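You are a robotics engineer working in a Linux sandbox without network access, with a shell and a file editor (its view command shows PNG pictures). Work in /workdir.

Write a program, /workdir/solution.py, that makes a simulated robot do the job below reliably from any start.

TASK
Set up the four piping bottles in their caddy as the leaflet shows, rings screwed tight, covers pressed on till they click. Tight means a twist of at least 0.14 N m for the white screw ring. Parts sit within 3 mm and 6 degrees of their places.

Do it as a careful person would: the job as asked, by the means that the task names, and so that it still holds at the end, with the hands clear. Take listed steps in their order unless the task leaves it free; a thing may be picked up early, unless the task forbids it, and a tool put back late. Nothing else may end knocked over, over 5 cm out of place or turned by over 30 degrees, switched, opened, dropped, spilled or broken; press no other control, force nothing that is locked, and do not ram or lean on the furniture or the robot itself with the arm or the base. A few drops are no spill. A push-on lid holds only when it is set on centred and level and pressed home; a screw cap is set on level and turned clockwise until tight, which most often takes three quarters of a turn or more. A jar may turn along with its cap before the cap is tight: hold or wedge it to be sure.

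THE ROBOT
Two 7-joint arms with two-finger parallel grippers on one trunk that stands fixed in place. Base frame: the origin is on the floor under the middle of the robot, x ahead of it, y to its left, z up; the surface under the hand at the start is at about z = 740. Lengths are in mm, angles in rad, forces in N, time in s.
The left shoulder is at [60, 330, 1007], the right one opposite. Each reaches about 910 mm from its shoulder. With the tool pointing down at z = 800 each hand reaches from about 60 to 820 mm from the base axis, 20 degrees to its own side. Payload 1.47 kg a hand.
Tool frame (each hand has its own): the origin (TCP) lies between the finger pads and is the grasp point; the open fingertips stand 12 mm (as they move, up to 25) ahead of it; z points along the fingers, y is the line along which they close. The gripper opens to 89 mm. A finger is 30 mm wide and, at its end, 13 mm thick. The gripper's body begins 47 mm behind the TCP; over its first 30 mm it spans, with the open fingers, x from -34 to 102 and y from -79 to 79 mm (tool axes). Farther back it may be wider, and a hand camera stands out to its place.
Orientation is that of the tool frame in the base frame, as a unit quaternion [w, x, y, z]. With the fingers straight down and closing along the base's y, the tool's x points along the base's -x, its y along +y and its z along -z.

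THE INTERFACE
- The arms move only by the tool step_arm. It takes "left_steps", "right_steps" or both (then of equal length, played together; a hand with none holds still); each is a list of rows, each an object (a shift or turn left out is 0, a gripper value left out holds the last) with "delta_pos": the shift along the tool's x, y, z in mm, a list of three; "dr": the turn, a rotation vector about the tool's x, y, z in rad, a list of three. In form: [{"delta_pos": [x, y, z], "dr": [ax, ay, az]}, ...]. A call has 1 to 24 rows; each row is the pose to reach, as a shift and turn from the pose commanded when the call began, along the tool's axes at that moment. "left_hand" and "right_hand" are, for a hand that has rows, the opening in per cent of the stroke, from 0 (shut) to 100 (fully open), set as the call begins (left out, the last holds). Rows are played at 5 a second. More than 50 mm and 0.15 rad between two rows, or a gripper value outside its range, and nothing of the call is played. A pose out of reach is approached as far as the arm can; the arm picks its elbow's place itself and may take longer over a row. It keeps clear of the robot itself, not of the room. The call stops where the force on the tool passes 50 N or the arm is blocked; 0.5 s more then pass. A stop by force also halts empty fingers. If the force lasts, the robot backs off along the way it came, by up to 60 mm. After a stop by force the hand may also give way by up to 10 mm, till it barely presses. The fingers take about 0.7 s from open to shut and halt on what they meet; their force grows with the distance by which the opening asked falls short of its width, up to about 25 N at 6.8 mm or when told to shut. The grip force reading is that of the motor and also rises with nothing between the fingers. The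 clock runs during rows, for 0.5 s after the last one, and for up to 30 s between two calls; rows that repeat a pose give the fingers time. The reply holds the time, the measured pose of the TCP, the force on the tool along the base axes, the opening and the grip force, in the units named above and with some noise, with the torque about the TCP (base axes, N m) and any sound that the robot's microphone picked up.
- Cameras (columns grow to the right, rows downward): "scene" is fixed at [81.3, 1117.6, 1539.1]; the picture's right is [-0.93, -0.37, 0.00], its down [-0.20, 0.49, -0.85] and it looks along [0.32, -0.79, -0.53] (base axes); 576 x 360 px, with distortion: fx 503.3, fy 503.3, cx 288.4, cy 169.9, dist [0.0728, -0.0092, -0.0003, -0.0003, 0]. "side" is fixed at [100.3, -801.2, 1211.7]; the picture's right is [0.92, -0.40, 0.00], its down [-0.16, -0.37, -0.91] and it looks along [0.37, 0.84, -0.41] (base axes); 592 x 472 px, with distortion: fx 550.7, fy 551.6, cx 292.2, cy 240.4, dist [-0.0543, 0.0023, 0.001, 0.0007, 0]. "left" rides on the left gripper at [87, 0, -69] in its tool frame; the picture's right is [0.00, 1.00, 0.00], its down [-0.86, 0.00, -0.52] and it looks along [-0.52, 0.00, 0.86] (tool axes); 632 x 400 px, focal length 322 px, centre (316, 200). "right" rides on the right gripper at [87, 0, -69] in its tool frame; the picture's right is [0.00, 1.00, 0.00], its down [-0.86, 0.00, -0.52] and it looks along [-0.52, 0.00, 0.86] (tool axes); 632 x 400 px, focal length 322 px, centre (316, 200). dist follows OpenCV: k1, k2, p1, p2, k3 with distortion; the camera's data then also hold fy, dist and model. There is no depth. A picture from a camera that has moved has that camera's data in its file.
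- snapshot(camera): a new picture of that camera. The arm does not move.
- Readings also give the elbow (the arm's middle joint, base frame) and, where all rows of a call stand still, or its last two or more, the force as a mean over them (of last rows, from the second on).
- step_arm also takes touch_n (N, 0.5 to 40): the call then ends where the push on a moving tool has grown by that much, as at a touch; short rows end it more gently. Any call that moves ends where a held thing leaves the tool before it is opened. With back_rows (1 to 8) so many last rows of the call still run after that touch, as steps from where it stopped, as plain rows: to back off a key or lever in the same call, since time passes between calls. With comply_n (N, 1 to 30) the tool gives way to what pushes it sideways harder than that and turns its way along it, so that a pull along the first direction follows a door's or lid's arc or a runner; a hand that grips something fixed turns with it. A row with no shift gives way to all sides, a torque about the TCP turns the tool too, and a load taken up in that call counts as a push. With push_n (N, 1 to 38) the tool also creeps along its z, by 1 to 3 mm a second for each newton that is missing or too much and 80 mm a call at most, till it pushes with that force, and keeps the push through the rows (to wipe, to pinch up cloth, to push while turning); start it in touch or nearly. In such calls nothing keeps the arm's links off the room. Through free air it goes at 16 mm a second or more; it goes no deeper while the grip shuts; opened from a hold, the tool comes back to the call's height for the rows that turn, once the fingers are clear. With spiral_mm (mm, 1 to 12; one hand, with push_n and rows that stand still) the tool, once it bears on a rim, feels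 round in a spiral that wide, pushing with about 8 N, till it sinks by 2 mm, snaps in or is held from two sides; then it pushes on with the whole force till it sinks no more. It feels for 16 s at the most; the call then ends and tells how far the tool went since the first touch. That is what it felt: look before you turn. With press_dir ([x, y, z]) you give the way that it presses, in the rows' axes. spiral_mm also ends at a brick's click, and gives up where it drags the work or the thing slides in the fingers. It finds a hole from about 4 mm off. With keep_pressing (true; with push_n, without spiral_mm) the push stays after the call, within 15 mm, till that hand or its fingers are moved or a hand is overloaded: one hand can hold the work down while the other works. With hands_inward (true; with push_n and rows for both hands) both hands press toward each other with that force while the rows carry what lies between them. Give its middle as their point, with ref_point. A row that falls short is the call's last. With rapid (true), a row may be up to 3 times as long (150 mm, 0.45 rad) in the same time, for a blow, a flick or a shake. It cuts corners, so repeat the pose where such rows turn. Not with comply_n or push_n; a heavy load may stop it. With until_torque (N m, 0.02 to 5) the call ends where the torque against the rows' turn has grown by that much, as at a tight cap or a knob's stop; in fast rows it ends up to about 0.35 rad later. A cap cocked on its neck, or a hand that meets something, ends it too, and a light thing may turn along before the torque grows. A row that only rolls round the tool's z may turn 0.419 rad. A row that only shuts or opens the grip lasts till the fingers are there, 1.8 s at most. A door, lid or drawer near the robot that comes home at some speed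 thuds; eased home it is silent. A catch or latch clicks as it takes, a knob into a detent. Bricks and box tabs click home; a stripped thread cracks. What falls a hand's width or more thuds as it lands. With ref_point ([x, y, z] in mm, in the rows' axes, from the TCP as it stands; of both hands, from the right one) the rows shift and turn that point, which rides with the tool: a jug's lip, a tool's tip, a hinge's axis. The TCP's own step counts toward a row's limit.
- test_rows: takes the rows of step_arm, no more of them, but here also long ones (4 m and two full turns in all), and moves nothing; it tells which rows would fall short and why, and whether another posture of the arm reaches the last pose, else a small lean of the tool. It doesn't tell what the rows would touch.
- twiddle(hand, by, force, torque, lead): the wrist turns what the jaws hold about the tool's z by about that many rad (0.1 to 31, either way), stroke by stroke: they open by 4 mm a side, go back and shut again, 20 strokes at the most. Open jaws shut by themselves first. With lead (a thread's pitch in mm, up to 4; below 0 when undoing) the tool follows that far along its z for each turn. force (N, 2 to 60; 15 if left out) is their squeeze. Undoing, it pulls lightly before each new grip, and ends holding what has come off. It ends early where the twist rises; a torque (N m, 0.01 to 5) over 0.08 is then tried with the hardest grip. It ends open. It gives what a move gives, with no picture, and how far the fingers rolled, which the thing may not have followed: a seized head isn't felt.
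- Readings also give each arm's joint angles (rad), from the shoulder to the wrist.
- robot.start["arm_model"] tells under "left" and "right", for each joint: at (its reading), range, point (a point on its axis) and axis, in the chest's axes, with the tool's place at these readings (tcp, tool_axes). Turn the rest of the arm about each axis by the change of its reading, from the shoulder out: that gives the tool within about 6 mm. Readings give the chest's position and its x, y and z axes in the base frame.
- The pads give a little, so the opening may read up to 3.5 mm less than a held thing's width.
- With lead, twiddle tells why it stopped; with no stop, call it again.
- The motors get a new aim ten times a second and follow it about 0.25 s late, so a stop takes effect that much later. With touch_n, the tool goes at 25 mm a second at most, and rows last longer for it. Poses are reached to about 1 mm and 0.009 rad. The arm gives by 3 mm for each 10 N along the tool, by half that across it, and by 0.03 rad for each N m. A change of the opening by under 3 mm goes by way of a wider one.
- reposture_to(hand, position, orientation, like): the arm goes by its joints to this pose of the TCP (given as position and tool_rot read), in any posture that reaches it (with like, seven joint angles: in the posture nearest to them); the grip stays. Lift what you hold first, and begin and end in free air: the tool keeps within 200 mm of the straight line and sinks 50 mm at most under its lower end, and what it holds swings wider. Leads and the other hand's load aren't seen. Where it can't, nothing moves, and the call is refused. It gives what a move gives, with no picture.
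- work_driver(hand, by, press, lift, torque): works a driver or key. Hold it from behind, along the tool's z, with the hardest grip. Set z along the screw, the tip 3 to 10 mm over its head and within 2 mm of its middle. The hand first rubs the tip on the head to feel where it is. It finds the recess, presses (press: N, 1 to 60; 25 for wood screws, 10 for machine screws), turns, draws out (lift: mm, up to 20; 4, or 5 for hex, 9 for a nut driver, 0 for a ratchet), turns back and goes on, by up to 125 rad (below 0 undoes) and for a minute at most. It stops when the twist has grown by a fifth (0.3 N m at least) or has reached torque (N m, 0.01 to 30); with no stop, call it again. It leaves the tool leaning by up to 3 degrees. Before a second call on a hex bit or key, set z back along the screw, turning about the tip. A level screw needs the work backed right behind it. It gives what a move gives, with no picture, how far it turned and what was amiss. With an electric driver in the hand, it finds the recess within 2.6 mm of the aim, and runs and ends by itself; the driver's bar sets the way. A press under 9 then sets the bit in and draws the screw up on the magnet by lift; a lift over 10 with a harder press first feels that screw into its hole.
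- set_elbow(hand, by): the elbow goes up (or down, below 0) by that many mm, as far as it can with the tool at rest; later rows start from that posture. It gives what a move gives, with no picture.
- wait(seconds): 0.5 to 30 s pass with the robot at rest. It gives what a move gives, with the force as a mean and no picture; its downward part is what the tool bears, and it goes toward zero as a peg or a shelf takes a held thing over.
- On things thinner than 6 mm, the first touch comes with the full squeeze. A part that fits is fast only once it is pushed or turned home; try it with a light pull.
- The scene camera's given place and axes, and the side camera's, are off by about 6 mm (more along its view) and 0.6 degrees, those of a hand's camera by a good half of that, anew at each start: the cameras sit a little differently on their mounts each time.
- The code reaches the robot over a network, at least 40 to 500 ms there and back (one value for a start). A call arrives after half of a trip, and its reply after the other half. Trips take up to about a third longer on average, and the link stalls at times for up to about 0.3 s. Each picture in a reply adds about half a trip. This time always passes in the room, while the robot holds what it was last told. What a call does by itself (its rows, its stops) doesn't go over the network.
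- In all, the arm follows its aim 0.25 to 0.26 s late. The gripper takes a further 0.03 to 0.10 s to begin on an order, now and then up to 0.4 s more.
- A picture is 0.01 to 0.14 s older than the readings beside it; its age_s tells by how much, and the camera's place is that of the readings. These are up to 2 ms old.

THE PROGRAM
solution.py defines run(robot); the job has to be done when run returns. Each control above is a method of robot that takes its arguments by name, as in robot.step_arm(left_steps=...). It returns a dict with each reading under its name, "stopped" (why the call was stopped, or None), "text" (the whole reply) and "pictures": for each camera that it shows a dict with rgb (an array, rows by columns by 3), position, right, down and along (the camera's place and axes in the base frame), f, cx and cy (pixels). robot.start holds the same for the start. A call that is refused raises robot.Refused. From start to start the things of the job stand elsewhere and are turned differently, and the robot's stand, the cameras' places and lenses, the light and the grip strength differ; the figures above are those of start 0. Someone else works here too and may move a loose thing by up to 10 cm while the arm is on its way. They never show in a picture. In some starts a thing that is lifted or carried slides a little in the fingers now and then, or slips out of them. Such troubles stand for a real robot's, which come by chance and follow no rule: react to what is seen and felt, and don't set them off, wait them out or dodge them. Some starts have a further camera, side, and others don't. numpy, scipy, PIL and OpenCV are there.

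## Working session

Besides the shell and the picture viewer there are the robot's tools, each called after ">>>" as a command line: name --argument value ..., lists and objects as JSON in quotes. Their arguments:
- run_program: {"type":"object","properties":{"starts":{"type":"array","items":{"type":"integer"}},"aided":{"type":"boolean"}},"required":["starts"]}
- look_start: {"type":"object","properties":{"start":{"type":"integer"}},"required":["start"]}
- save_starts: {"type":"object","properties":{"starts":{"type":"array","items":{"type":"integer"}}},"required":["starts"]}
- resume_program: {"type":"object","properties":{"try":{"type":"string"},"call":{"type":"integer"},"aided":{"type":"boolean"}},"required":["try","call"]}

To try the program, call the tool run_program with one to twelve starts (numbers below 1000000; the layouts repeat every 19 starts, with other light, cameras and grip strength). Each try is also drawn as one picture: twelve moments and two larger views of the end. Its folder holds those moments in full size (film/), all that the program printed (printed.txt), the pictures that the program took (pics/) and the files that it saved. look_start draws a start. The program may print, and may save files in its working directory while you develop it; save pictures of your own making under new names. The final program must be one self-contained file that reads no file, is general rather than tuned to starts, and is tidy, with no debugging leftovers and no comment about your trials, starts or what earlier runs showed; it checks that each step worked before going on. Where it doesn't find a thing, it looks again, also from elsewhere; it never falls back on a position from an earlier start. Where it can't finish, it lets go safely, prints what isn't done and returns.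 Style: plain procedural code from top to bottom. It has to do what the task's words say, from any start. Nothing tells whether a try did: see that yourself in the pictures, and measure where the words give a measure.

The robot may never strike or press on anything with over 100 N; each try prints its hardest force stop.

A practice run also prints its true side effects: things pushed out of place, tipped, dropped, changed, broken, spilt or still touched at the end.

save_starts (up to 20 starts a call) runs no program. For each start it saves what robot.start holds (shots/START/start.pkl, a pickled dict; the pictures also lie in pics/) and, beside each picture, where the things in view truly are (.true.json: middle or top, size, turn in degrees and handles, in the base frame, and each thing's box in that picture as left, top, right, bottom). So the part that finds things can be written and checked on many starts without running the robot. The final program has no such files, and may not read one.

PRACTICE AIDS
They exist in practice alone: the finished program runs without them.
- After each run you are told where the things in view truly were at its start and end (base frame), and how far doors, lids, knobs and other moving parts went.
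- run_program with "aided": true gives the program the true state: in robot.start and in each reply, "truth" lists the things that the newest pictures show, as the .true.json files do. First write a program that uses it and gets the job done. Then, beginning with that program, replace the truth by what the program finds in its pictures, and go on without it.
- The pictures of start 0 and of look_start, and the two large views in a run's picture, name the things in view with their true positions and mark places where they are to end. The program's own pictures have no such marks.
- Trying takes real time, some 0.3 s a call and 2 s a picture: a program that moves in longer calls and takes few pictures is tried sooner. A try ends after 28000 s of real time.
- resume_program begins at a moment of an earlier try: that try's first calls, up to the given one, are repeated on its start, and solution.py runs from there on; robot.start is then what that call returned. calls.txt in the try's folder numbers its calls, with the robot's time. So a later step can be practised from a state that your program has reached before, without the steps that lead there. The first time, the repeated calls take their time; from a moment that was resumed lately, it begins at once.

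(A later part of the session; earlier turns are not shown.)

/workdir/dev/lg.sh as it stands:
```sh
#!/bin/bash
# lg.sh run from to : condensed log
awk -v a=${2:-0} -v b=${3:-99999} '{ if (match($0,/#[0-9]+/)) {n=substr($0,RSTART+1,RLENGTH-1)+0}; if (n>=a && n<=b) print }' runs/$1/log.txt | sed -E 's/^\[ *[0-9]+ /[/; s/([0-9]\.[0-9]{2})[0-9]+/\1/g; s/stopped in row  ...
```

>>> run_program --starts '[84,86,90,94,82]'

```text
start 84: the program crashed; ended at 1363 s after 624 calls; force stops 0; side effects: none; picture: runs/021_start84/film.png
truly, at the start (base frame, mm): bottle caddy middle [403.0, 18.0, 761.0], turned -90.0 degrees; toffee bottle middle [552.0, 264.0, 798.0], turned 104.0 degrees; steel star nozzle middle [490.0, -10.0, 756.0], turned -115.0 degrees; chocolate bottle middle [450.0, 260.0, 798.0], turned 179.0 degrees; steel star nozzle middle [382.0, -162.0, 748.0], turned 72.0 degrees; raspberry bottle middle [315.0, -122.0, 798.0], turned 161.0 degrees; steel star nozzle middle [599.0, 23.0, 756.0], turned -32.0 degrees; pistachio bottle middle [719.0, 184.0, 798.0], turned 58.0 degrees; steel star nozzle middle [600.0, -455.0, 748.0], turned 2.0 degrees; white screw ring middle [703.0, -395.0, 749.0], turned 146.0 degrees; orange tip cover middle [572.0, -27.0, 757.0], turned 46.0 degrees; white screw ring middle [558.0, -352.0, 753.0], turned -178.0 degrees; brown tip cover middle [539.0, -429.0, 757.0], turned -64.0 degrees; white screw ring middle [325.0, -371.0, 749.0], turned 29.0 degrees; pink tip cover middle [411.0, -279.0, 761.0], turned -122.0 degrees; white screw ring middle [502.0, -98.0, 749.0], turned -67.0 degrees
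truly, at the end (base frame, mm): bottle caddy middle [403.0, 18.0, 761.0], turned -90.0 degrees; toffee bottle middle [405.0, 130.0, 806.0], turned -1.0 degrees; steel star nozzle middle [403.0, 55.0, 870.0], turned 65.0 degrees; chocolate bottle middle [403.0, 55.0, 806.0], turned -90.0 degrees; steel star nozzle middle [382.0, -162.0, 748.0], turned 72.0 degrees; raspberry bottle middle [404.0, -20.0, 806.0], turned 180.0 degrees; steel star nozzle middle [405.0, 130.0, 870.0], turned -63.0 degrees; pistachio bottle middle [403.0, -95.0, 806.0], turned -91.0 degrees; steel star nozzle middle [404.0, -20.0, 870.0], turned -78.0 degrees; white screw ring middle [703.0, -395.0, 749.0], turned 146.0 degrees; orange tip cover middle [572.0, -27.0, 757.0], turned 46.0 degrees; white screw ring middle [558.0, -352.0, 753.0], turned -178.0 degrees; brown tip cover middle [539.0, -429.0, 757.0], turned -64.0 degrees; white screw ring middle [327.0, -368.0, 749.0], turned 29.0 degrees; pink tip cover middle [411.0, -279.0, 761.0], turned -122.0 degrees; white screw ring middle [502.0, -98.0, 749.0], turned -67.0 degrees
Traceback (most recent call last):
  File "solution.py", line 1631, in run
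    (_MAIN or _run)(robot)
    ~~~~~~~~~~~~~~~^^^^^^^
  File "solution.py", line 1564, in run
    do_job(robot)
    ~~~~~~^^^^^^^
  File "solution.py", line 1553, in do_job
    set_up(robot, kind, flavour)
    ~~~~~~^^^^^^^^^^^^^^^^^^^^^^
  File "solution.py", line 1445, in set_up
    part = find(robot, kind, flavour, failed)
  File "solution.py", line 961, in find
    look_round(robot, spots[-1])
    ~~~~~~~~~~^^^^^^^^^^^^^^^^^^
  File "solution.py", line 933, in look_round
    take_stock(views, (point[0] - 130, point[0] + 130, point[1] - 130, point[1] + 130), 15)
    ~~~~~~~~~~^^^^^^^^^^^^^^^^^^^^^^^^^^^^^^^^^^^^^^^^^^^^^^^^^^^^^^^^^^^^^^^^^^^^^^^^^^^^^
  File "solution.py", line 918, in take_stock
    update_clutter(relief(views))
                   ~~~~~~^^^^^^^
  File "solution.py", line 552, in relief
    points = np.vstack(clouds)
ValueError: need at least one array to concatenate

start 86: the program ran to its end; ended at 1776 s after 683 calls; force stops 0; side effects: none; picture: runs/021_start86/film.png
truly, at the start (base frame, mm): bottle caddy middle [421.0, -57.0, 761.0], turned -97.0 degrees; toffee bottle middle [634.0, 119.0, 798.0], turned -31.0 degrees; steel star nozzle middle [805.0, -324.0, 756.0], turned -16.0 degrees; chocolate bottle middle [638.0, 37.0, 798.0], turned 22.0 degrees; steel star nozzle middle [743.0, -244.0, 756.0], turned 77.0 degrees; raspberry bottle middle [542.0, 310.0, 798.0], turned -150.0 degrees; steel star nozzle middle [496.0, -484.0, 756.0], turned -85.0 degrees; pistachio bottle middle [690.0, -52.0, 798.0], turned -172.0 degrees; steel star nozzle middle [598.0, -392.0, 760.0], turned 172.0 degrees; white screw ring middle [612.0, -261.0, 753.0], turned 77.0 degrees; orange tip cover middle [711.0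, -191.0, 757.0], turned -162.0 degrees; white screw ring middle [518.0, -107.0, 749.0], turned 50.0 degrees; brown tip cover middle [663.0, -111.0, 757.0], turned 19.0 degrees; white screw ring middle [598.0, -68.0, 749.0], turned 112.0 degrees; pink tip cover middle [752.0, -368.0, 757.0], turned 39.0 degrees; white screw ring middle [387.0, -266.0, 749.0], turned -66.0 degrees
truly, at the end (base frame, mm): bottle caddy middle [421.0, -57.0, 761.0], turned -97.0 degrees; toffee bottle middle [435.0, 56.0, 806.0], turned -97.0 degrees; steel star nozzle middle [407.0, -169.0, 870.0], turned 9.0 degrees; chocolate bottle middle [425.0, -19.0, 806.0], turned 82.0 degrees; steel star nozzle middle [434.0, 56.0, 870.0], turned 115.0 degrees; raspberry bottle middle [416.0, -93.0, 806.0], turned -97.0 degrees; steel star nozzle middle [416.0, -94.0, 870.0], turned -34.0 degrees; pistachio bottle middle [407.0, -169.0, 806.0], turned -97.0 degrees; steel star nozzle middle [425.0, -19.0, 870.0], turned -107.0 degrees; white screw ring middle [416.0, -93.0, 849.0], turned -119.0 degrees; orange tip cover middle [435.0, 56.0, 875.0], turned -123.0 degrees; white screw ring middle [425.0, -19.0, 849.0], turned 61.0 degrees; brown tip cover middle [425.0, -19.0, 875.0], turned 41.0 degrees; white screw ring middle [435.0, 56.0, 849.0], turned -99.0 degrees; pink tip cover middle [416.0, -93.0, 875.0], turned 94.0 degrees; white screw ring middle [407.0, -169.0, 849.0], turned 68.0 degrees
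All four bottles are set up.

start 90: the program ran to its end; ended at 2669 s after 1219 calls; force stops 0; side effects: pp nozzle3 is still touched; picture: runs/021_start90/film.png
truly, at the start (base frame, mm): bottle caddy middle [271.0, 96.0, 761.0], turned -92.0 degrees; toffee bottle middle [547.0, 225.0, 798.0], turned 102.0 degrees; steel star nozzle middle [393.0, -41.0, 756.0], turned 176.0 degrees; chocolate bottle middle [423.0, 256.0, 798.0], turned 52.0 degrees; steel star nozzle middle [572.0, -324.0, 756.0], turned -103.0 degrees; raspberry bottle middle [346.0, 410.0, 798.0], turned -76.0 degrees; steel star nozzle middle [452.0, -364.0, 753.0], turned -11.0 degrees; pistachio bottle middle [558.0, 305.0, 798.0], turned -79.0 degrees; steel star nozzle middle [420.0, -316.0, 760.0], turned 169.0 degrees; white screw ring middle [342.0, -97.0, 749.0], turned 149.0 degrees; orange tip cover middle [240.0, -421.0, 757.0], turned -70.0 degrees; white screw ring middle [204.0, -228.0, 749.0], turned 122.0 degrees; brown tip cover middle [296.0, -444.0, 757.0], turned 48.0 degrees; white screw ring middle [464.0, 54.0, 749.0], turned 40.0 degrees; pink tip cover middle [492.0, -6.0, 757.0], turned -8.0 degrees; white screw ring middle [247.0, -143.0, 749.0], turned 96.0 degrees
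truly, at the end (base frame, mm): bottle caddy middle [271.0, 96.0, 761.0], turned -92.0 degrees; toffee bottle middle [275.0, 208.0, 806.0], turned -1.0 degrees; steel star nozzle middle [276.0, 208.0, 870.0], turned 164.0 degrees; chocolate bottle middle [273.0, 133.0, 806.0], turned 87.0 degrees; steel star nozzle middle [270.0, 58.0, 870.0], turned -43.0 degrees; raspberry bottle middle [270.0, 58.0, 806.0], turned -92.0 degrees; steel star nozzle middle [267.0, -17.0, 870.0], turned -115.0 degrees; pistachio bottle middle [267.0, -17.0, 806.0], turned -1.0 degrees; steel star nozzle middle [134.0, 127.0, 748.0], turned -82.0 degrees; white screw ring middle [273.0, 133.0, 849.0], turned -40.0 degrees; orange tip cover middle [277.0, 169.0, 799.0], turned -14.0 degrees; white screw ring middle [267.0, -17.0, 849.0], turned -85.0 degrees; brown tip cover middle [273.0, 133.0, 875.0], turned 134.0 degrees; white screw ring middle [275.0, 208.0, 849.0], turned 98.0 degrees; pink tip cover middle [270.0, 58.0, 875.0], turned -18.0 degrees; white screw ring middle [270.0, 58.0, 849.0], turned -108.0 degrees
Not in place or not fast: toffee cover.

start 94: the program crashed; ended at 1744 s after 962 calls; force stops 0; side effects: none; picture: runs/021_start94/film.png
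truly, at the start (base frame, mm): bottle caddy middle [272.0, 15.0, 761.0], turned 91.0 degrees; toffee bottle middle [392.0, 271.0, 798.0], turned -77.0 degrees; steel star nozzle middle [419.0, -12.0, 756.0], turned -5.0 degrees; chocolate bottle middle [503.0, 304.0, 798.0], turned -71.0 degrees; steel star nozzle middle [346.0, -212.0, 748.0], turned -177.0 degrees; raspberry bottle middle [434.0, 74.0, 798.0], turned -150.0 degrees; steel star nozzle middle [540.0, 125.0, 756.0], turned -112.0 degrees; pistachio bottle middle [304.0, 277.0, 798.0], turned -81.0 degrees; steel star nozzle middle [228.0, -381.0, 756.0], turned -9.0 degrees; white screw ring middle [591.0, -104.0, 749.0], turned -45.0 degrees; orange tip cover middle [596.0, -398.0, 757.0], turned -172.0 degrees; white screw ring middle [597.0, -267.0, 749.0], turned 174.0 degrees; brown tip cover middle [225.0, -185.0, 757.0], turned -90.0 degrees; white screw ring middle [253.0, -480.0, 749.0], turned 61.0 degrees; pink tip cover middle [533.0, -114.0, 757.0], turned 8.0 degrees; white screw ring middle [446.0, -115.0, 749.0], turned -152.0 degrees
truly, at the end (base frame, mm): bottle caddy middle [272.0, 15.0, 761.0], turned 91.0 degrees; toffee bottle middle [273.0, -98.0, 806.0], turned 1.0 degrees; steel star nozzle middle [271.0, 52.0, 870.0], turned 42.0 degrees; chocolate bottle middle [272.0, -23.0, 806.0], turned -89.0 degrees; steel star nozzle middle [272.0, -22.0, 870.0], turned 165.0 degrees; raspberry bottle middle [271.0, 52.0, 806.0], turned -89.0 degrees; steel star nozzle middle [271.0, 127.0, 870.0], turned -96.0 degrees; pistachio bottle middle [270.0, 127.0, 806.0], turned -89.0 degrees; steel star nozzle middle [228.0, -381.0, 756.0], turned -9.0 degrees; white screw ring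 middle [591.0, -104.0, 749.0], turned -45.0 degrees; orange tip cover middle [596.0, -398.0, 757.0], turned -172.0 degrees; white screw ring middle [597.0, -267.0, 749.0], turned 174.0 degrees; brown tip cover middle [225.0, -185.0, 757.0], turned -90.0 degrees; white screw ring middle [253.0, -480.0, 749.0], turned 61.0 degrees; pink tip cover middle [533.0, -114.0, 757.0], turned 8.0 degrees; white screw ring middle [446.0, -115.0, 749.0], turned -152.0 degrees
Traceback (most recent call last):
  File "solution.py", line 1631, in run
    (_MAIN or _run)(robot)
    ~~~~~~~~~~~~~~~^^^^^^^
  File "solution.py", line 1564, in run
    do_job(robot)
    ~~~~~~^^^^^^^
  File "solution.py", line 1553, in do_job
    set_up(robot, kind, flavour)
    ~~~~~~^^^^^^^^^^^^^^^^^^^^^^
  File "solution.py", line 1444, in set_up
    mark(kind, flavour)
    ~~~~^^^^^^^^^^^^^^^
  File "solution.py", line 1610, in mark
    mark('end'); raise SystemError('watchdog')
                 ^^^^^^^^^^^^^^^^^^^^^^^^^^^^^
SystemError: watchdog

start 82: the program ran to its end; ended at 3051 s after 1323 calls; force stops 0; side effects: none; picture: runs/021_start82/film.png
truly, at the start (base frame, mm): bottle caddy middle [364.0, 64.0, 761.0], turned 121.0 degrees; toffee bottle middle [420.0, -141.0, 798.0], turned -133.0 degrees; steel star nozzle middle [619.0, -448.0, 756.0], turned -63.0 degrees; chocolate bottle middle [546.0, -4.0, 798.0], turned 59.0 degrees; steel star nozzle middle [371.0, -602.0, 753.0], turned 49.0 degrees; raspberry bottle middle [520.0, -176.0, 798.0], turned -40.0 degrees; steel star nozzle middle [565.0, -106.0, 756.0], turned -162.0 degrees; pistachio bottle middle [521.0, 145.0, 798.0], turned -111.0 degrees; steel star nozzle middle [425.0, -202.0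, 756.0], turned 80.0 degrees; white screw ring middle [341.0, -409.0, 753.0], turned -105.0 degrees; orange tip cover middle [614.0, -321.0, 757.0], turned 18.0 degrees; white screw ring middle [262.0, -143.0, 749.0], turned -9.0 degrees; brown tip cover middle [622.0, -167.0, 757.0], turned 131.0 degrees; white screw ring middle [279.0, -334.0, 749.0], turned 56.0 degrees; pink tip cover middle [318.0, -507.0, 757.0], turned 37.0 degrees; white screw ring middle [298.0, -224.0, 749.0], turned 50.0 degrees
truly, at the end (base frame, mm): bottle caddy middle [364.0, 64.0, 761.0], turned 121.0 degrees; toffee bottle middle [422.0, -32.0, 806.0], turned -59.0 degrees; steel star nozzle middle [383.0, 32.0, 870.0], turned 119.0 degrees; chocolate bottle middle [383.0, 32.0, 806.0], turned 121.0 degrees; steel star nozzle middle [422.0, -31.0, 870.0], turned -174.0 degrees; raspberry bottle middle [345.0, 97.0, 806.0], turned 31.0 degrees; steel star nozzle middle [306.0, 161.0, 870.0], turned -148.0 degrees; pistachio bottle middle [306.0, 161.0, 806.0], turned -59.0 degrees; steel star nozzle middle [344.0, 97.0, 870.0], turned 119.0 degrees; white screw ring middle [422.0, -32.0, 849.0], turned -174.0 degrees; orange tip cover middle [422.0, -32.0, 875.0], turned 166.0 degrees; white screw ring middle [306.0, 161.0, 849.0], turned 147.0 degrees; brown tip cover middle [383.0, 32.0, 875.0], turned 174.0 degrees; white screw ring middle [383.0, 32.0, 849.0], turned -114.0 degrees; pink tip cover middle [345.0, 97.0, 875.0], turned 137.0 degrees; white screw ring middle [345.0, 97.0, 849.0], turned -169.0 degrees
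All four bottles are set up.
```

```bash
cd /workdir && W=200 dev/lg.sh 021_start84 | head -90
```

```text
[#1 p0] straighten right [-1.12, -0.67, 0.85] [-0.38, -0.41, 0.33]
[#4 p0] straighten right [0.65, -1.09, -0.67] [-0.42, -0.68, -0.15]
[#67 p29] straighten right [0.63, -1.08, -0.67] [-0.39, -0.69, -0.17]
[#75 p32] straighten left [0.22, -0.32, 0.70] [0.92, -0.23, 0.03]
[#78 p34] stock [403.6 17.4 739.4] -90.54 [bUra0.59(315,-122,798), bUch0.63(451,260,799), bUpi0.67(720,184,799), bUto0.62(553,264,799), cUra0.78(411,-280,760), cUto0.76(572,-27,755), cUpi0.75(565,-87,
[#78 p34] slot 3 MB 360
[#78 p34] ===== clear real 249 cpu 56
[#82 p34] straighten left [1.05, -1.39, -0.65] [-0.07, -0.76, -0.37]
[#84 p34] straighten right [-0.15, -0.39, 0.63] [0.50, -0.31, 0.02]
[#89 p37] round [ 381.6 -162.7 747.2] [cUra0.77(411,-280,760), nL0.60(381,-163,747)]
[#89 p37] plan None
[#89 p37] ===== clear real 289 cpu 63
[#95 p40] round [ 381.5 -162.7 747.4] [cUra0.78(411,-280,760), nL0.60(382,-163,747)]
[#95 p40] plan None
[#95 p40] ===== clear real 309 cpu 71
[#101 p43] round [ 381.7 -162.6 747.5] [cUra0.78(411,-280,760), nL0.60(382,-163,747)]
[#101 p43] plan None
[#101 p43] ===== bottle toffee real 328 cpu 76
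[#109 p46] round [552.9 263.8 798.7] [bUch0.63(451,260,799), bUto0.62(553,264,798)]
[#109 p46] plan (left, array([552.8, 264. , 825. , 104.1, 0. ]), 68.0, 44.0, False, room 24.6)
[#112 p46] lower left left 0.2 None [0.2, 0.6, 0.1]
[#113 p47] hover bUto0.62(553,264,798) shift [-0.4 0.4 -0.5] match 0.71
[#120 p47] lower left left -0.3 None [0.4, 0.3, 0.4]
[#122 p47] closed 44.1 22.3 [ 0.5 0.9 -0.2] [0.2, -0.4, -0.8]
[#126 p48] seat caddy [-0.1 -0.1 -0.1] 0.80
[#127 p48] lower left left -1.3 None [-0.5, 0.0, -2.0]
[#128 p49] grip 0.58 [-1.1 -0.6 95.2] was [ 0.5 -0. 84.3] axis [ -0.2 0.8 -100. ] was [ 0.3 0. -100. ]
[#128 p49] seat caddy [0.1 0.1 0.1] 0.77
[#129 p49] lower left left 0.6 None [0.1, 0.3, -1.8]
[#130 p50] grip 0.62 [-1.4 -0.7 95.8] was [-1.1 -0.6 95.2] axis [ -0.2 0.8 -100. ] was [ -0.2 0.8 -100. ]
[#130 p50] seat caddy [-0.1 -0.1 -0.1] 0.76
[#135 p50] lower left left 6.2 TOUCH [0.3, 0.5, -1.6]
[#138 p51] seated bottle [ 0.7 -0.3 0.1] 0.50
[#138 p51] ===== bottle chocolate real 402 cpu 82
[#145 p54] round [450.7 259.6 799.2] [bUch0.61(451,260,798)]
[#145 p54] plan (left, array([450.8, 260. , 825. , -1. , 0. ]), 68.0, 44.0, False, room 30.0)
[#148 p54] lower left left -0.3 None [-0.5, -0.2, -0.2]
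[#149 p55] hover bUch0.61(451,260,798) shift [ 0.4 -0.3 -0.4] match 0.64
[#151 p55] lower left left -0.4 None [-0.4, -0.6, 0.1]
[#153 p55] closed 44.1 23.1 [-0.2 -0.3 -0.2] [0.2, -1.1, 0.3]
[#157 p56] seat caddy [ 0.2 0.3 -0. ] 0.82
[#158 p56] lower left left 0.9 None [-1.2, 0.1, -1.9]
[#159 p57] grip 0.47 [-1.2 -0.6 84.9] was [-0.4 0.1 84.2] axis [ 0. 0.2 -100. ] was [ 0.2 -0.2 -100. ]
[#159 p57] seat caddy [-0.1 0.2 -0. ] 0.83
[#162 p57] lower left left 5.4 TOUCH [1.0, 1.7, -1.5]
[#165 p58] seated bottle [-0.6 0.4 0. ] 0.62
[#165 p58] ===== bottle raspberry real 461 cpu 89
[#168 p58] straighten left [-0.03, -0.44, -0.64] [-0.43, -0.36, -0.30]
[#216 p82] survey [bUpi0.65(720,184,799), cUto0.75(572,-27,755), cUpi0.75(565,-87,756), cUch0.74(539,-429,756), rU0.72(326,-372,749), rU0.71(703,-396,749), rU0.79(558,-353,754), nU0.54(490,-11,756), n
[#222 p85] round [ 315.1 -122.3 798.3] [nL0.63(381,-163,748), bUra0.58(315,-123,799)]
[#222 p85] plan (left, array([ 314.8, -122.6, 825.4, 70.5, 0. ]), 68.0, 44.0, False, room 16.4)
[#227 p85] straighten left [-1.02, -0.42, 1.89] [1.3, 0.15, -0.26]
[#229 p85] lower left left -0.4 None [-0.1, 0.3, 0.0]
[#230 p86] hover bUra0.58(315,-123,799) shift [ 0. 1. -0.5] match 0.72
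[#233 p86] lower left left 0.2 None [0.2, 0.2, 0.0]
[#236 p86] closed 44.2 22.6 [0.3 0.1 0.2] [0.2, -0.1, -0.2]
[#240 p87] seat caddy [ 0.3 0. -0. ] 0.58
[#241 p87] lower left left -0.3 None [0.4, -1.0, -2.2]
[#242 p88] grip 0.49 [-0.9 -0.1 86. ] was [ 0.2 0.2 84.7] axis [ -0.1 -0.3 -100. ] was [ -0. -0.3 -100. ]
[#242 p88] seat caddy [-0.3 0.2 -0. ] 0.72
[#247 p88] lower left left 5.4 TOUCH [-0.5, 0.5, 0.6]
[#250 p89] seated bottle [0.4 0.8 0. ] 0.64
[#250 p89] ===== bottle pistachio real 697 cpu 169
[#257 p92] round [719.6 183.7 799. ] [bUpi0.64(720,184,798)]
[#257 p92] plan (left, array([718. , 185.3, 824.5, 148.4, 8.6]), 68.0, 44.0, False, room 30.0)
[#261 p92] straighten left [0.60, 0.70, -0.66] [0.19, 0.61, 0.00]
[#262 p92] lower left left -1.1 None [0.5, 0.1, 0.5]
[#263 p93] hover bUpi0.64(720,184,798) shift [-0.9 0.5 -0.3] match 0.60
[#266 p93] lower left left -0.5 None [0.4, -0.6, -0.4]
[#269 p93] closed 44.0 23.0 [ 0.1 -0.2 -0.3] [0.4, 0.5, -0.1]
[#273 p93] straighten left [0.34, 0.38, 0.60] [0.76, 0.33, 0.09]
[#274 p94] seat caddy [ 0.1 -0.1 0. ] 0.82
[#275 p94] lower left left 1.1 None [0.2, 0.1, -3.2]
[#276 p95] grip 0.56 [-11.6 -0.5 83.8] was [-10.2 -0.2 83.2] axis [ 14.8 0.3 -98.9] was [ 14.6 0.3 -98.9]
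[#276 p95] seat caddy [ 0.1 -0.3 0. ] 0.82
[#283 p95] lower left left 5.3 TOUCH [-0.1, 0.1, 0.8]
[#286 p96] seated bottle [1.4 0.3 0.1] 0.60
[#286 p96] ===== nozzle toffee real 761 cpu 173
[#293 p99] round [598.9 22.7 755.4] [cUto0.73(572,-27,756), cUpi0.70(565,-87,755), nU0.46(490,-11,755), nU0.48(599,23,755)]
[#293 p99] plan (left, array([598.7, 23. , 769.5, 60. , 0. ]), 43.5, 19.5, False, room 30.0)
[#297 p99] lower left left -0.2 None [-0.3, -0.4, 0.5]
[#298 p100] hover nU0.48(599,23,755) shift [-0.1 0. 0.1] match 0.53
[#299 p100] lower left left 0.4 None [0.3, -1.2, 0.2]
[#304 p100] closed 18.8 23.3 [0.3 0.5 0.3] [1.1, 0.3, 0.1]
[#308 p101] seat bottle [-0.5 -0.1 -0. ] 0.52
[#309 p101] lower left left 0.3 None [-0.7, -0.2, 0.8]
[#310 p102] grip 0.60 [-0.2 -0.1 30.3] was [ 0.5 -0. 30.2] axis [ 2.7 -0.1 -100. ] was [ 0.2 0.1 -100. ]
[#310 p102] seat bottle [ 0.1 0.3 -0. ] 0.54
[#313 p102] lower left left 5.1 TOUCH [0.2, -0.2, -0.1]
[#316 p103] seated nozzle [ 0.3 -0.6 -0.2] 0.59
```

```bash
cd /workdir && W=230 dev/lg.sh 021_start84 340 | grep -v -E 'lower|seat |grip |closed' | head -70; grep -E 'stock|survey' runs/021_start84/log.txt | cut -c1-900; cat src/c_search.py
```

```text
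[#351 p110] seated nozzle [-0. 0.2 -0.6] 0.67
[#351 p110] ===== nozzle raspberry real 889 cpu 183
[#357 p113] round [ 381.4 -162.9 747.7] [cUra0.78(411,-280,760), nL0.60(382,-163,747)]
[#357 p113] plan None
[#357 p113] ===== nozzle raspberry real 904 cpu 185
[#363 p116] round [ 599.6 -456. 747.7] [cUch0.75(539,-429,755), rU0.68(702,-395,749), rU0.76(558,-352,753), nU0.26(597,-506,749), nL0.51(599,-456,748)]
[#363 p116] plan (right, array([ 604.1, -453.4, 770.1, 207. , -13.8]), 27.5, 19.5, False, room 4.7)
[#368 p117] hover nL0.51(599,-456,748) shift [-0. -0.4 0. ] match 0.45
[#377 p118] put down [ 528.6 -254.4 772.2 -168.4 67. ] False
[#382 p118] put down [ 533.3 -264.1 772.2 -139.7 67. ] right hand would fall short: row 3, 4, 5 (row 3: joint 5, 6 at its end (1 is at the shoulder); short by 6.0 mm and 0.31 rad; another posture of the arm reaches the last pose)
[#383 p118] put down [ 532.6 -288.2 772.2 -142.6 67. ] right hand would fall short: row 3, 4, 5, 6 (row 3: joint 5, 6 at its end (1 is at the shoulder); short by 6.0 mm and 0.31 rad; another posture of the arm reaches the last pos
[#384 p118] put down [ 278.4 -128.2 772.2 -171.5 67. ] right hand would fall short: row 3, 4, 5, 6, 7, 8, 9, 10 (row 3: joint 5, 6 at its end (1 is at the shoulder); short by 20.0 mm and 0.41 rad; another posture of the arm reache
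[#385 p118] put down [ 528.4 -278.3 772.2 -171.2 67. ] right hand would fall short: row 3, 4, 5, 6, 10 (row 3: joint 5, 6 at its end (1 is at the shoulder); short by 8.0 mm and 0.52 rad; another posture of the arm reaches the last
[#386 p118] put down [ 611.2 -141.9 772.2 -129. 67. ] right hand would fall short: row 3, 4, 5, 6 (row 3: joint 5, 6 at its end (1 is at the shoulder); short by 14.0 mm and 0.41 rad; another posture of the arm reaches the last pos
[#387 p118] put down [ 530.3 -265.5 772.2 -205.6 67. ] right hand would fall short: row 3, 4, 5 (row 3: joint 5, 6 at its end (1 is at the shoulder); short by 11.0 mm and 0.75 rad; another posture of the arm reaches the last pose)
[#388 p118] put down [ 507.7 -288.3 772.2 -142.2 67. ] right hand would fall short: row 3, 4, 5, 6, 7 (row 3: joint 5, 6 at its end (1 is at the shoulder); short by 5.0 mm and 0.27 rad; another posture of the arm reaches the last 
[#389 p118] put down [ 431.4 -336.5 772.2 -148.2 67. ] right hand would fall short: row 3, 4, 5 (row 3: joint 5, 6 at its end (1 is at the shoulder); short by 4.0 mm and 0.19 rad; another posture of the arm reaches the last pose)
[#390 p118] put down [ 529.9 -241.5 772.2 -202.7 67. ] right hand would fall short: row 3, 4, 5 (row 3: joint 5, 6 at its end (1 is at the shoulder); short by 11.0 mm and 0.75 rad; another posture of the arm reaches the last pose)
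[#391 p118] put down [ 456.4 -336.4 772.2 -148.3 67. ] right hand would fall short: row 3, 4, 5 (row 3: joint 5, 6 at its end (1 is at the shoulder); short by 5.0 mm and 0.24 rad; another posture of the arm reaches the last pose)
[#392 p118] put down [ 481.4 -336.4 772.2 -148.3 67. ] right hand would fall short: row 3, 4, 5 (row 3: joint 5, 6 at its end (1 is at the shoulder); short by 5.0 mm and 0.26 rad; another posture of the arm reaches the last pose)
[#393 p118] put down [ 497.7 -296.7 772.2 -96. 67. ] right hand would fall short: row 4, 5, 6 (row 4: joint 6 at its end (1 is at the shoulder); short by 13.0 mm and 0.59 rad; another posture of the arm reaches the last pose)
[#394 p118] put down [ 474.1 -271.8 772.2 -92.2 67. ] right hand would fall short: row 4, 5, 6 (row 4: joint 5, 6 at its end (1 is at the shoulder); short by 13.0 mm and 0.54 rad; another posture of the arm reaches the last pose)
[#395 p118] put down [ 504.8 -241.7 772.2 -202.2 67. ] right hand would fall short: row 3, 4, 5, 6, 7, 8, 9, 10 (row 3: joint 5, 6 at its end (1 is at the shoulder); short by 11.0 mm and 0.71 rad; another posture of the arm reache
[#396 p118] put down [ 496.4 -321.6 772.2 -99.2 67. ] right hand would fall short: row 4, 5, 6 (row 4: joint 6 at its end (1 is at the shoulder); short by 15.0 mm and 0.61 rad; another posture of the arm reaches the last pose)
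[#397 p118] put down [ 472.8 -296.7 772.2 -95.6 67. ] right hand would fall short: row 4, 5, 6 (row 4: joint 5, 6 at its end (1 is at the shoulder); short by 13.0 mm and 0.55 rad; another posture of the arm reaches the last pose)
[#398 p118] put down [ 315.8 -169.8 772.2 -114.8 67. ] right hand would fall short: row 4, 5, 6, 7, 8, 9, 10 (row 4: joint 5, 6 at its end (1 is at the shoulder); short by 33.0 mm and 0.71 rad; no clear posture reaches the last po
[#399 p118] put down [ 611.9 -117.5 772.2 -126.8 67. ] right hand would fall short: row 3, 4, 5, 6 (row 3: joint 5, 6 at its end (1 is at the shoulder); short by 15.0 mm and 0.43 rad; another posture of the arm reaches the last po
[#400 p118] put down [ 471.5 -321.6 772.2 -99. 67. ] right hand would fall short: row 4, 5 (row 4: joint 5, 6 at its end (1 is at the shoulder); short by 14.0 mm and 0.55 rad; another posture of the arm reaches the last pose)
[#401 p118] put down [ 529.3 53.9 774.8 -138.4 -13.9] right hand would fall short: row 3, 4, 5 (row 3: joint 5, 6 at its end (1 is at the shoulder); short by 23.0 mm and 0.40 rad; another posture of the arm reaches the last pose)
[#402 p118] put down [ 505.7 -274. 774.8 -170.5 -13.9] right hand would fall short: row 4, 5, 6 (row 4: the arm would meet the robots body; short by 3.0 mm and 1.13 rad; another posture of the arm reaches the last pose)
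[#403 p118] put down [ 526.9 55.5 774.8 -109.7 -13.9] right hand would fall short: row 3, 4, 5 (row 3: joint 5, 6 at its end (1 is at the shoulder); short by 14.0 mm and 0.22 rad; another posture of the arm reaches the last pose)
[#404 p118] put down [ 504.5 -271.3 774.8 -141.9 -13.9] False
[#407 p118] straighten right [-0.99, -0.81, 1.23] [-0.37, -0.42, 0.57]
[#416 p118] ===== nozzle raspberry real 1045 cpu 194
[#422 p121] round [ 500.1 -275.2 755.9] [cUra0.78(411,-280,760), rU0.77(558,-353,753), nL0.55(502,-275,751)]
[#422 p121] plan (right, array([ 505.7, -271.8, 773. , 222.2, -13.8]), 43.5, 19.5, False, room 30.0)
[#425 p121] straighten right [-0.68, 0.17, 0.93] [-0.01, 0.11, 0.21]
[#428 p122] hover nL0.55(502,-275,751) shift [-1.2 -0.5 0.1] match 0.55
[#441 p123] put down [ 529.4 -254. 770.8 -168.4 67. ] False
[#444 p123] straighten right [1.85, -0.64, -1.51] [0.75, -0.22, -0.58]
[#448 p123] put down [ 533.8 -263.4 770.8 -139.7 67. ] False
[#449 p123] straighten right [0.72, 0.03, -0.64] [0.29, 0.02, -0.20]
[#455 p123] put down [ 279.2 -127.8 770.8 -171.5 67. ] right hand would fall short: row 5, 6, 7, 8, 9, 10 (row 5: the arm would meet the robots body; short by 25.0 mm and 0.05 rad; another posture of the arm reaches the last pose)
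[#456 p123] put down [ 533.1 -287.6 770.8 -142.6 67. ] False
[#465 p123] ===== nozzle raspberry real 1184 cpu 204
[#471 p125] straighten right [0.75, 0.22, -0.62] [0.75, 0.22, -0.61]
[#472 p126] round [ 549.7 -275.4 755.9] [rU0.77(558,-353,753), nU0.53(544,-281,759)]
[#472 p126] plan (right, array([ 544.4, -281.2, 773.2, 315. , 0. ]), 43.5, 19.5, False, room 30.0)
[#474 p126] straighten right [0.79, 0.20, -0.67] [0.79, 0.20, -0.67]
[#476 p126] straighten right [0.49, 0.70, -0.74] [0.49, 0.70, -0.74]
[#479 p127] hover nU0.53(544,-281,759) shift [-0.3 -0.3 0. ] match 0.49
[#491 p127] straighten right [0.51, 0.70, -0.78] [0.51, 0.70, -0.78]
[#493 p127] straighten right [1.11, 0.56, -0.61] [1.11, 0.56, -0.61]
[#503 p130] seated nozzle [-0. 0.4 -2. ] 0.61
[#503 p130] ===== nozzle pistachio real 1259 cpu 209
[#504 p130] straighten right [1.1, 0.59, -0.61] [1.1, 0.59, -0.61]
[#506 p130] straighten right [1.36, 0.28, -0.99] [0.94, 0.19, -0.46]
[#512 p132] straighten right [2.37, 0.68, -2.22] [-0.03, -0.36, 0.51]
[#513 p133] round [ 381.8 -162.7 747.4] [nL0.59(381,-163,747), cUra0.77(411,-280,760)]
[#513 p133] plan None
[#513 p133] ===== nozzle pistachio real 1282 cpu 212
[#516 p133] straighten right [-1.51, -0.63, 1.60] [1.10, 0.17, -0.64]
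[#518 p134] straighten right [1.10, 0.17, -0.64] [1.1, 0.17, -0.64]
[#523 p135] straighten right [2.35, 0.71, -2.20] [-0.03, -0.36, 0.51]
[#524 p136] round [ 381.4 -162.8 747.2] [nL0.59(382,-163,747), cUra0.77(411,-280,760)]
[#524 p136] plan None
[#524 p136] ===== nozzle pistachio real 1309 cpu 215
[#527 p136] straighten right [-1.51, -0.63, 1.61] [1.03, 0.16, -0.56]
[#533 p138] straighten right [2.33, 0.71, -2.20] [-0.02, -0.36, 0.49]
[#534 p139] round [ 381.7 -162.8 747.3] [nL0.59(381,-163,748), cUra0.77(411,-280,760)]
[ 156 #78 p34] stock [403.6  17.4 739.4] -90.54375950959482 ['bUra0.59(315,-122,798)', 'bUch0.63(451,260,799)', 'bUpi0.67(720,184,799)', 'bUto0.62(553,264,799)', 'cUra0.78(411,-280,760)', 'cUto0.76(572,-27,755)', 'cUpi0.75(565,-87,755)', 'cUch0.75(539,-429,756)', 'rU0.74(325,-371,749)', 'rU0.71(703,-396,749)', 'rU0.79(558,-353,754)', 'rU0.60(502,-98,749)', 'nU0.53(490,-11,755)', 'nU0.52(599,23,756)', 'nU0.27(595,-504,755)', 'nU0.28(719,11,756)', 'nU0.26(720,-667,756)', 'nU0.34(811,-102,757)', 'nL0.62(599,-456,748)', 'nL0.58(382,-163,747)']
[ 468 #216 p82] survey ['bUpi0.65(720,184,799)', 'cUto0.75(572,-27,755)', 'cUpi0.75(565,-87,756)', 'cUch0.74(539,-429,756)', 'rU0.72(326,-372,749)', 'rU0.71(703,-396,749)', 'rU0.79(558,-353,754)', 'nU0.54(490,-11,756)', 'nU0.52(599,23,755)', 'nU0.26(596,-505,753)', 'nL0.56(600,-456,748)', 'cUra0.79(411,-279,761)', 'rU0.56(502,-98,749)', 'nL0.50(381,-163,747)', 'bUra0.62(315,-122,798)']
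[1290 #605 p164] survey ['rU0.74(327,-369,749)', 'cUto0.75(572,-27,756)', 'cUpi0.75(565,-87,756)', 'rU0.72(703,-396,749)', 'rU0.79(558,-353,754)', 'nL0.50(381,-163,747)', 'rU0.59(503,-98,749)', 'cUra0.79(411,-280,760)', 'cUch0.75(539,-430,756)', 'nU0.31(805,-188,756)', 'nU0.29(812,-231,757)', 'nU0.27(366,-192,757)', 'nU0.26(825,-268,753)', 'nU0.35(807,-116,760)', 'nL0.26(347,506,747)', 'nL0.34(376,-514,748)', 'nL0.33(583,-503,745)', 'nL0.30(417,498,750)', 'nL0.27(414,-659,748)', 'nL0.27(376,-691,748)', 'nL0.35(192,-244,748)', 'nL0.27(393,-598,748)', 'nL0.27(744,-318,745)']
    take_stock(views, (point[0] - 130, point[0] + 130, point[1] - 130, point[1] + 130), 15)
  File "solution.py", line 918, in take_stock


# ---------------------------------------------------------------- searching

def level_edges(view):
    """A view's edges with the directions that they have on a level plane, and their weights, at half size."""
    if "level" not in view:
        rays = (np.dstack(np.indices(view["clear"].shape)[::-1]) - view["centre"]) / view["f"]
        twice = view["edges"][..., 0] + 1j * view["edges"][..., 1]
        way = np.exp(0.5j * np.angle(twice))
        normals = np.dstack([way.real, way.imag, -way.real * rays[..., 0] - way.imag * rays[..., 1]]) @ view["axes"].T
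        level = np.abs(twice) * np.exp(2j * np.arctan2(normals[..., 1], normals[..., 0]))
        steep = np.maximum(-unit(np.dstack([rays, np.ones(level.shape)])) @ view["axes"][2], 0)
        field = np.dstack([level.real, level.imag, np.ones(level.shape)]) * (view["clear"] * steep ** 2)[..., None]
        view["level"] = cv2.pyrDown(field.astype(np.float32))
    return view["level"]


def edge_layer(views, area, z):
    """The edges that the views agree on at height z over an area (x0, x1, y0, y1), cell by cell."""
    size = (int((area[3] - area[2]) / CELL), int((area[1] - area[0]) / CELL))
    total = np.zeros((size[1], size[0], 3), np.float32)
    for view in views:
        lens = np.array([[view["f"], 0, view["centre"][0]], [0, view["f"], view["centre"][1]], [0, 0, 2]])
        plane = np.column_stack([(0, CELL, 0), (CELL, 0, 0), (area[0], area[2], z) - view["eye"]])
        total += cv2.warpPerspective(level_edges(view), lens @ view["axes"].T @ plane, size,
                                     flags=cv2.INTER_LINEAR | cv2.WARP_INVERSE_MAP)
    return total[..., :2] / (total[..., 2:] + 0.3)


def posed(kind, centre, tilt=0.0, yaw=0.0):
    """A thing with its middle at centre and its axis tilted toward the heading yaw."""
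    axes = turn(UP * yaw) @ turn([0, tilt, 0])
    return {"kind": kind, "R": axes, "p": np.asarray(centre, float) - axes[:, 2] * height(kind) / 2}


def short_edges(field):
    """An edge layer without the lines that run on to both sides."""
    twice = field[..., 0] + 1j * field[..., 1]
    way = 1j * np.exp(0.5j * np.angle(twice)) * 24 / CELL
    cells = np.dstack(np.indices(twice.shape)[::-1])
    same = [(sample(field, cells + sign * np.dstack([way.imag, way.real])) * field).sum(2) for sign in (-1, 1)]
    return field * np.clip(1 - 1.3 * np.minimum(*same) / (np.abs(twice) ** 2 + 1e-4), 0, 1)[..., None].astype(np.float32)


def layers(views, area):
    """A function that gives the two padded edge fields at a height over the table."""
    @functools.lru_cache(18)
    def layer(lift, short):
        field = edge_layer(views, area, world["table"] + lift)
        return [np.pad(part, BORDER) for part in cv2.split(short_edges(field) if short else field)]
    return layer


def template(thing):
    """The level lines of a thing seen from above: their points, and weights that hold their directions."""
    eye = (UP * 3000 - thing["p"]) @ thing["R"]
    local, tangents = seen_edges(thing["kind"], eye)
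    level = np.abs(tangents @ thing["R"][2]) < 0.7
    local, tangents = local[level], tangents[level]
    weights = balance(tangents @ thing["R"][:2].T)
    if thing["kind"] == "nozzle" and is_lying(thing):
        more, more_tangents = streaks(eye)
        local, tangents = np.vstack([local, more]), np.vstack([tangents, more_tangents])
        weights = np.append(weights, np.full(len(more), GLEAM / len(more)))
    return point_of(thing, local), -weights * np.exp(2j * np.arctan2(tangents @ thing["R"][1], tangents @ thing["R"][0]))


def propose(kind, stance, layer, area):
    """Things of one kind and stance where the edges seen from above fit them, the best first."""
    tilt, lift, period, steps = stance
    small = height(kind) < 40
    best, best_yaw = np.zeros((2, *layer(0, small)[0].shape), np.float32)[:, BORDER:-BORDER, BORDER:-BORDER]
    for yaw in np.arange(steps) * period / steps:
        score = np.zeros(best.shape, np.float32)
        for (x, y, z), weight in zip(*template(posed(kind, UP * lift, tilt, yaw))):
            row, column = BORDER + round(x / CELL), BORDER + round(y / CELL)
            for field, factor in zip(layer(3 * round(z / 3 + 0.3 * small), small), (weight.real, weight.imag)):
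                cv2.scaleAdd(field[row:row + best.shape[0], column:column + best.shape[1]], factor, score, dst=score)
        best_yaw[score > best] = yaw
        best = np.maximum(best, score)
    rows, columns = np.nonzero((best == cv2.dilate(best, np.ones((5, 5)))) & (best > 0.03))
    for k in np.argsort(-best[rows, columns]):
        centre = (area[0] + CELL * rows[k], area[2] + CELL * columns[k], world["table"] + lift)
        yield posed(kind, centre, tilt, best_yaw[rows[k], columns[k]])


def support(thing, views, others=()):
    """How well the views bear a thing out; nearer views count more, and a single one counts less."""
    scores = [(match(thing, view, others), view) for view in views]
    rows = np.array([(score, min(1.0, 330 / np.linalg.norm(view["eye"] - middle(thing))) ** 2)
                     for score, view in scores if score is not None] + [(0, 0.25)])
    return float(rows[:, 0] @ rows[:, 1] / rows[:, 1].sum())


def views_of(thing, views, count):
    """The nearest views that have the thing's middle in their frame."""
    def framed(view):
        return np.all(np.abs(project(view, middle(thing)) - view["centre"]) < view["centre"])
    return sorted(filter(framed, views), key=lambda view: np.linalg.norm(view["eye"] - middle(thing)))[:count]


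def texture(view):
    """A view's fine pattern at half size, with its contrast evened out, and the matrix that projects into it."""
    small = cv2.resize(np.log(view["image"].mean(2) + 20), None, fx=0.5, fy=0.5, interpolation=cv2.INTER_AREA)
    fine = small - cv2.GaussianBlur(small, (0, 0), 2.0)
    fine *= cv2.erode(view["clear"], np.ones((5, 5)))[::2, ::2] / np.sqrt(cv2.blur(fine * fine, (7, 7)) + 0.012 ** 2)
    (column, row), f = (view["centre"] - 0.5) / 2, view["f"] / 2
    return fine, np.array([[f, 0, column], [0, f, row], [0, 0, 1]]) @ view["axes"].T


def depth_points(view, others):
    """The points of a view whose height is plain from how its pattern recurs in other views."""
    own, lens = texture(view)
    back, above = np.linalg.inv(lens), view["eye"][2] - world["table"]
    drops = 1 / np.linspace(1 / (above + 8), 2 / above, 80)
    scores = np.zeros((len(drops), *own[::2, ::2].shape), np.float32)
    for other in others:
        pattern, lens = texture(other)
        for score, drop in zip(scores, drops):
            mapping = lens @ (np.eye(3) - np.outer(view["eye"] - other["eye"], UP) / drop) @ back
            laid = cv2.warpPerspective(pattern, mapping, own.shape[::-1], flags=cv2.INTER_LINEAR | cv2.WARP_INVERSE_MAP)
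            score += np.maximum(cv2.blur(own * laid, (9, 9))[::2, ::2], 0) ** 2
    best, top = scores.argmax(0), scores.max(0)
    rival = np.where(np.abs(np.arange(len(drops))[:, None, None] - best) > 4, scores, 0).max(0)
    rows, columns = np.nonzero((top > 0.6) & (rival < 0.7 * top))
    rays = np.column_stack([2 * columns, 2 * rows, np.ones(len(rows))]) @ back.T
    return view["eye"] - rays * (drops[best[rows, columns]] / rays[:, 2])[:, None]


def relief(views):
    """Points above the table on whatever stands there, each found from two views at least."""
    clouds = [depth_points(view, sorted(views, key=lambda other: np.linalg.norm(other["eye"] - view["eye"]))[1:6])
              for view in views]
    points = np.vstack(clouds)
    votes = sum(spatial.KDTree(cloud).query(points, distance_upper_bound=4)[0] < 4 for cloud in clouds)
    return points[(votes > 1) & (points[:, 2] > world["table"] + 3)]


def measure_grey(views):
    """Notes how the table's colour comes out in each camera."""
    for hand in SIDE:
        pixels = np.vstack([view["image"][::6, ::6][view["clear"][::6, ::6] > 0] for view in views if view["hand"] == hand])
        logs = np.log(pixels[(pixels.max(1) < 245) & (pixels.min(1) > 50)])
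        world["grey"][hand] = np.exp(np.median(logs - logs.mean(1, keepdims=True), 0) + np.median(logs.mean(1)))


def colour_misfits(thing, views, spots=None):
    """How far the colour of a thing's wall, or of spots on it, is from each colour that its kind comes in."""
    colours = []
    for view in views:
        local = spots
        if spots is None:
            eye, radius = (view["eye"] - thing["p"]) @ thing["R"], 0.9 * SHAPES[thing["kind"]]["wall"][1][1]
            local = [(radius * np.cos(angle), radius * np.sin(angle), share * height(thing["kind"]))
                     for angle in np.arctan2(eye[1], eye[0]) + np.linspace(-0.8, 0.8, 5) for share in (0.2, 0.35, 0.5)]
        pixels = project(view, point_of(thing, local))
        pixels = pixels[sample(view["clear"], pixels) > 0.5]
        if len(pixels) > 0.6 * len(local):
            colours.append(np.log((np.median(sample(view["image"], pixels), 0) + 5) / world["grey"][view["hand"]]))
    red, green, blue = np.median(colours, 0) if colours else np.zeros(3)
    tint = np.array([red - green, blue - green, (red + green + blue) / 3])
    return {name: float(np.linalg.norm((tint - known) * (1, 1, 0.4))) for name, known in TINTS[thing["kind"]].items()}
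```

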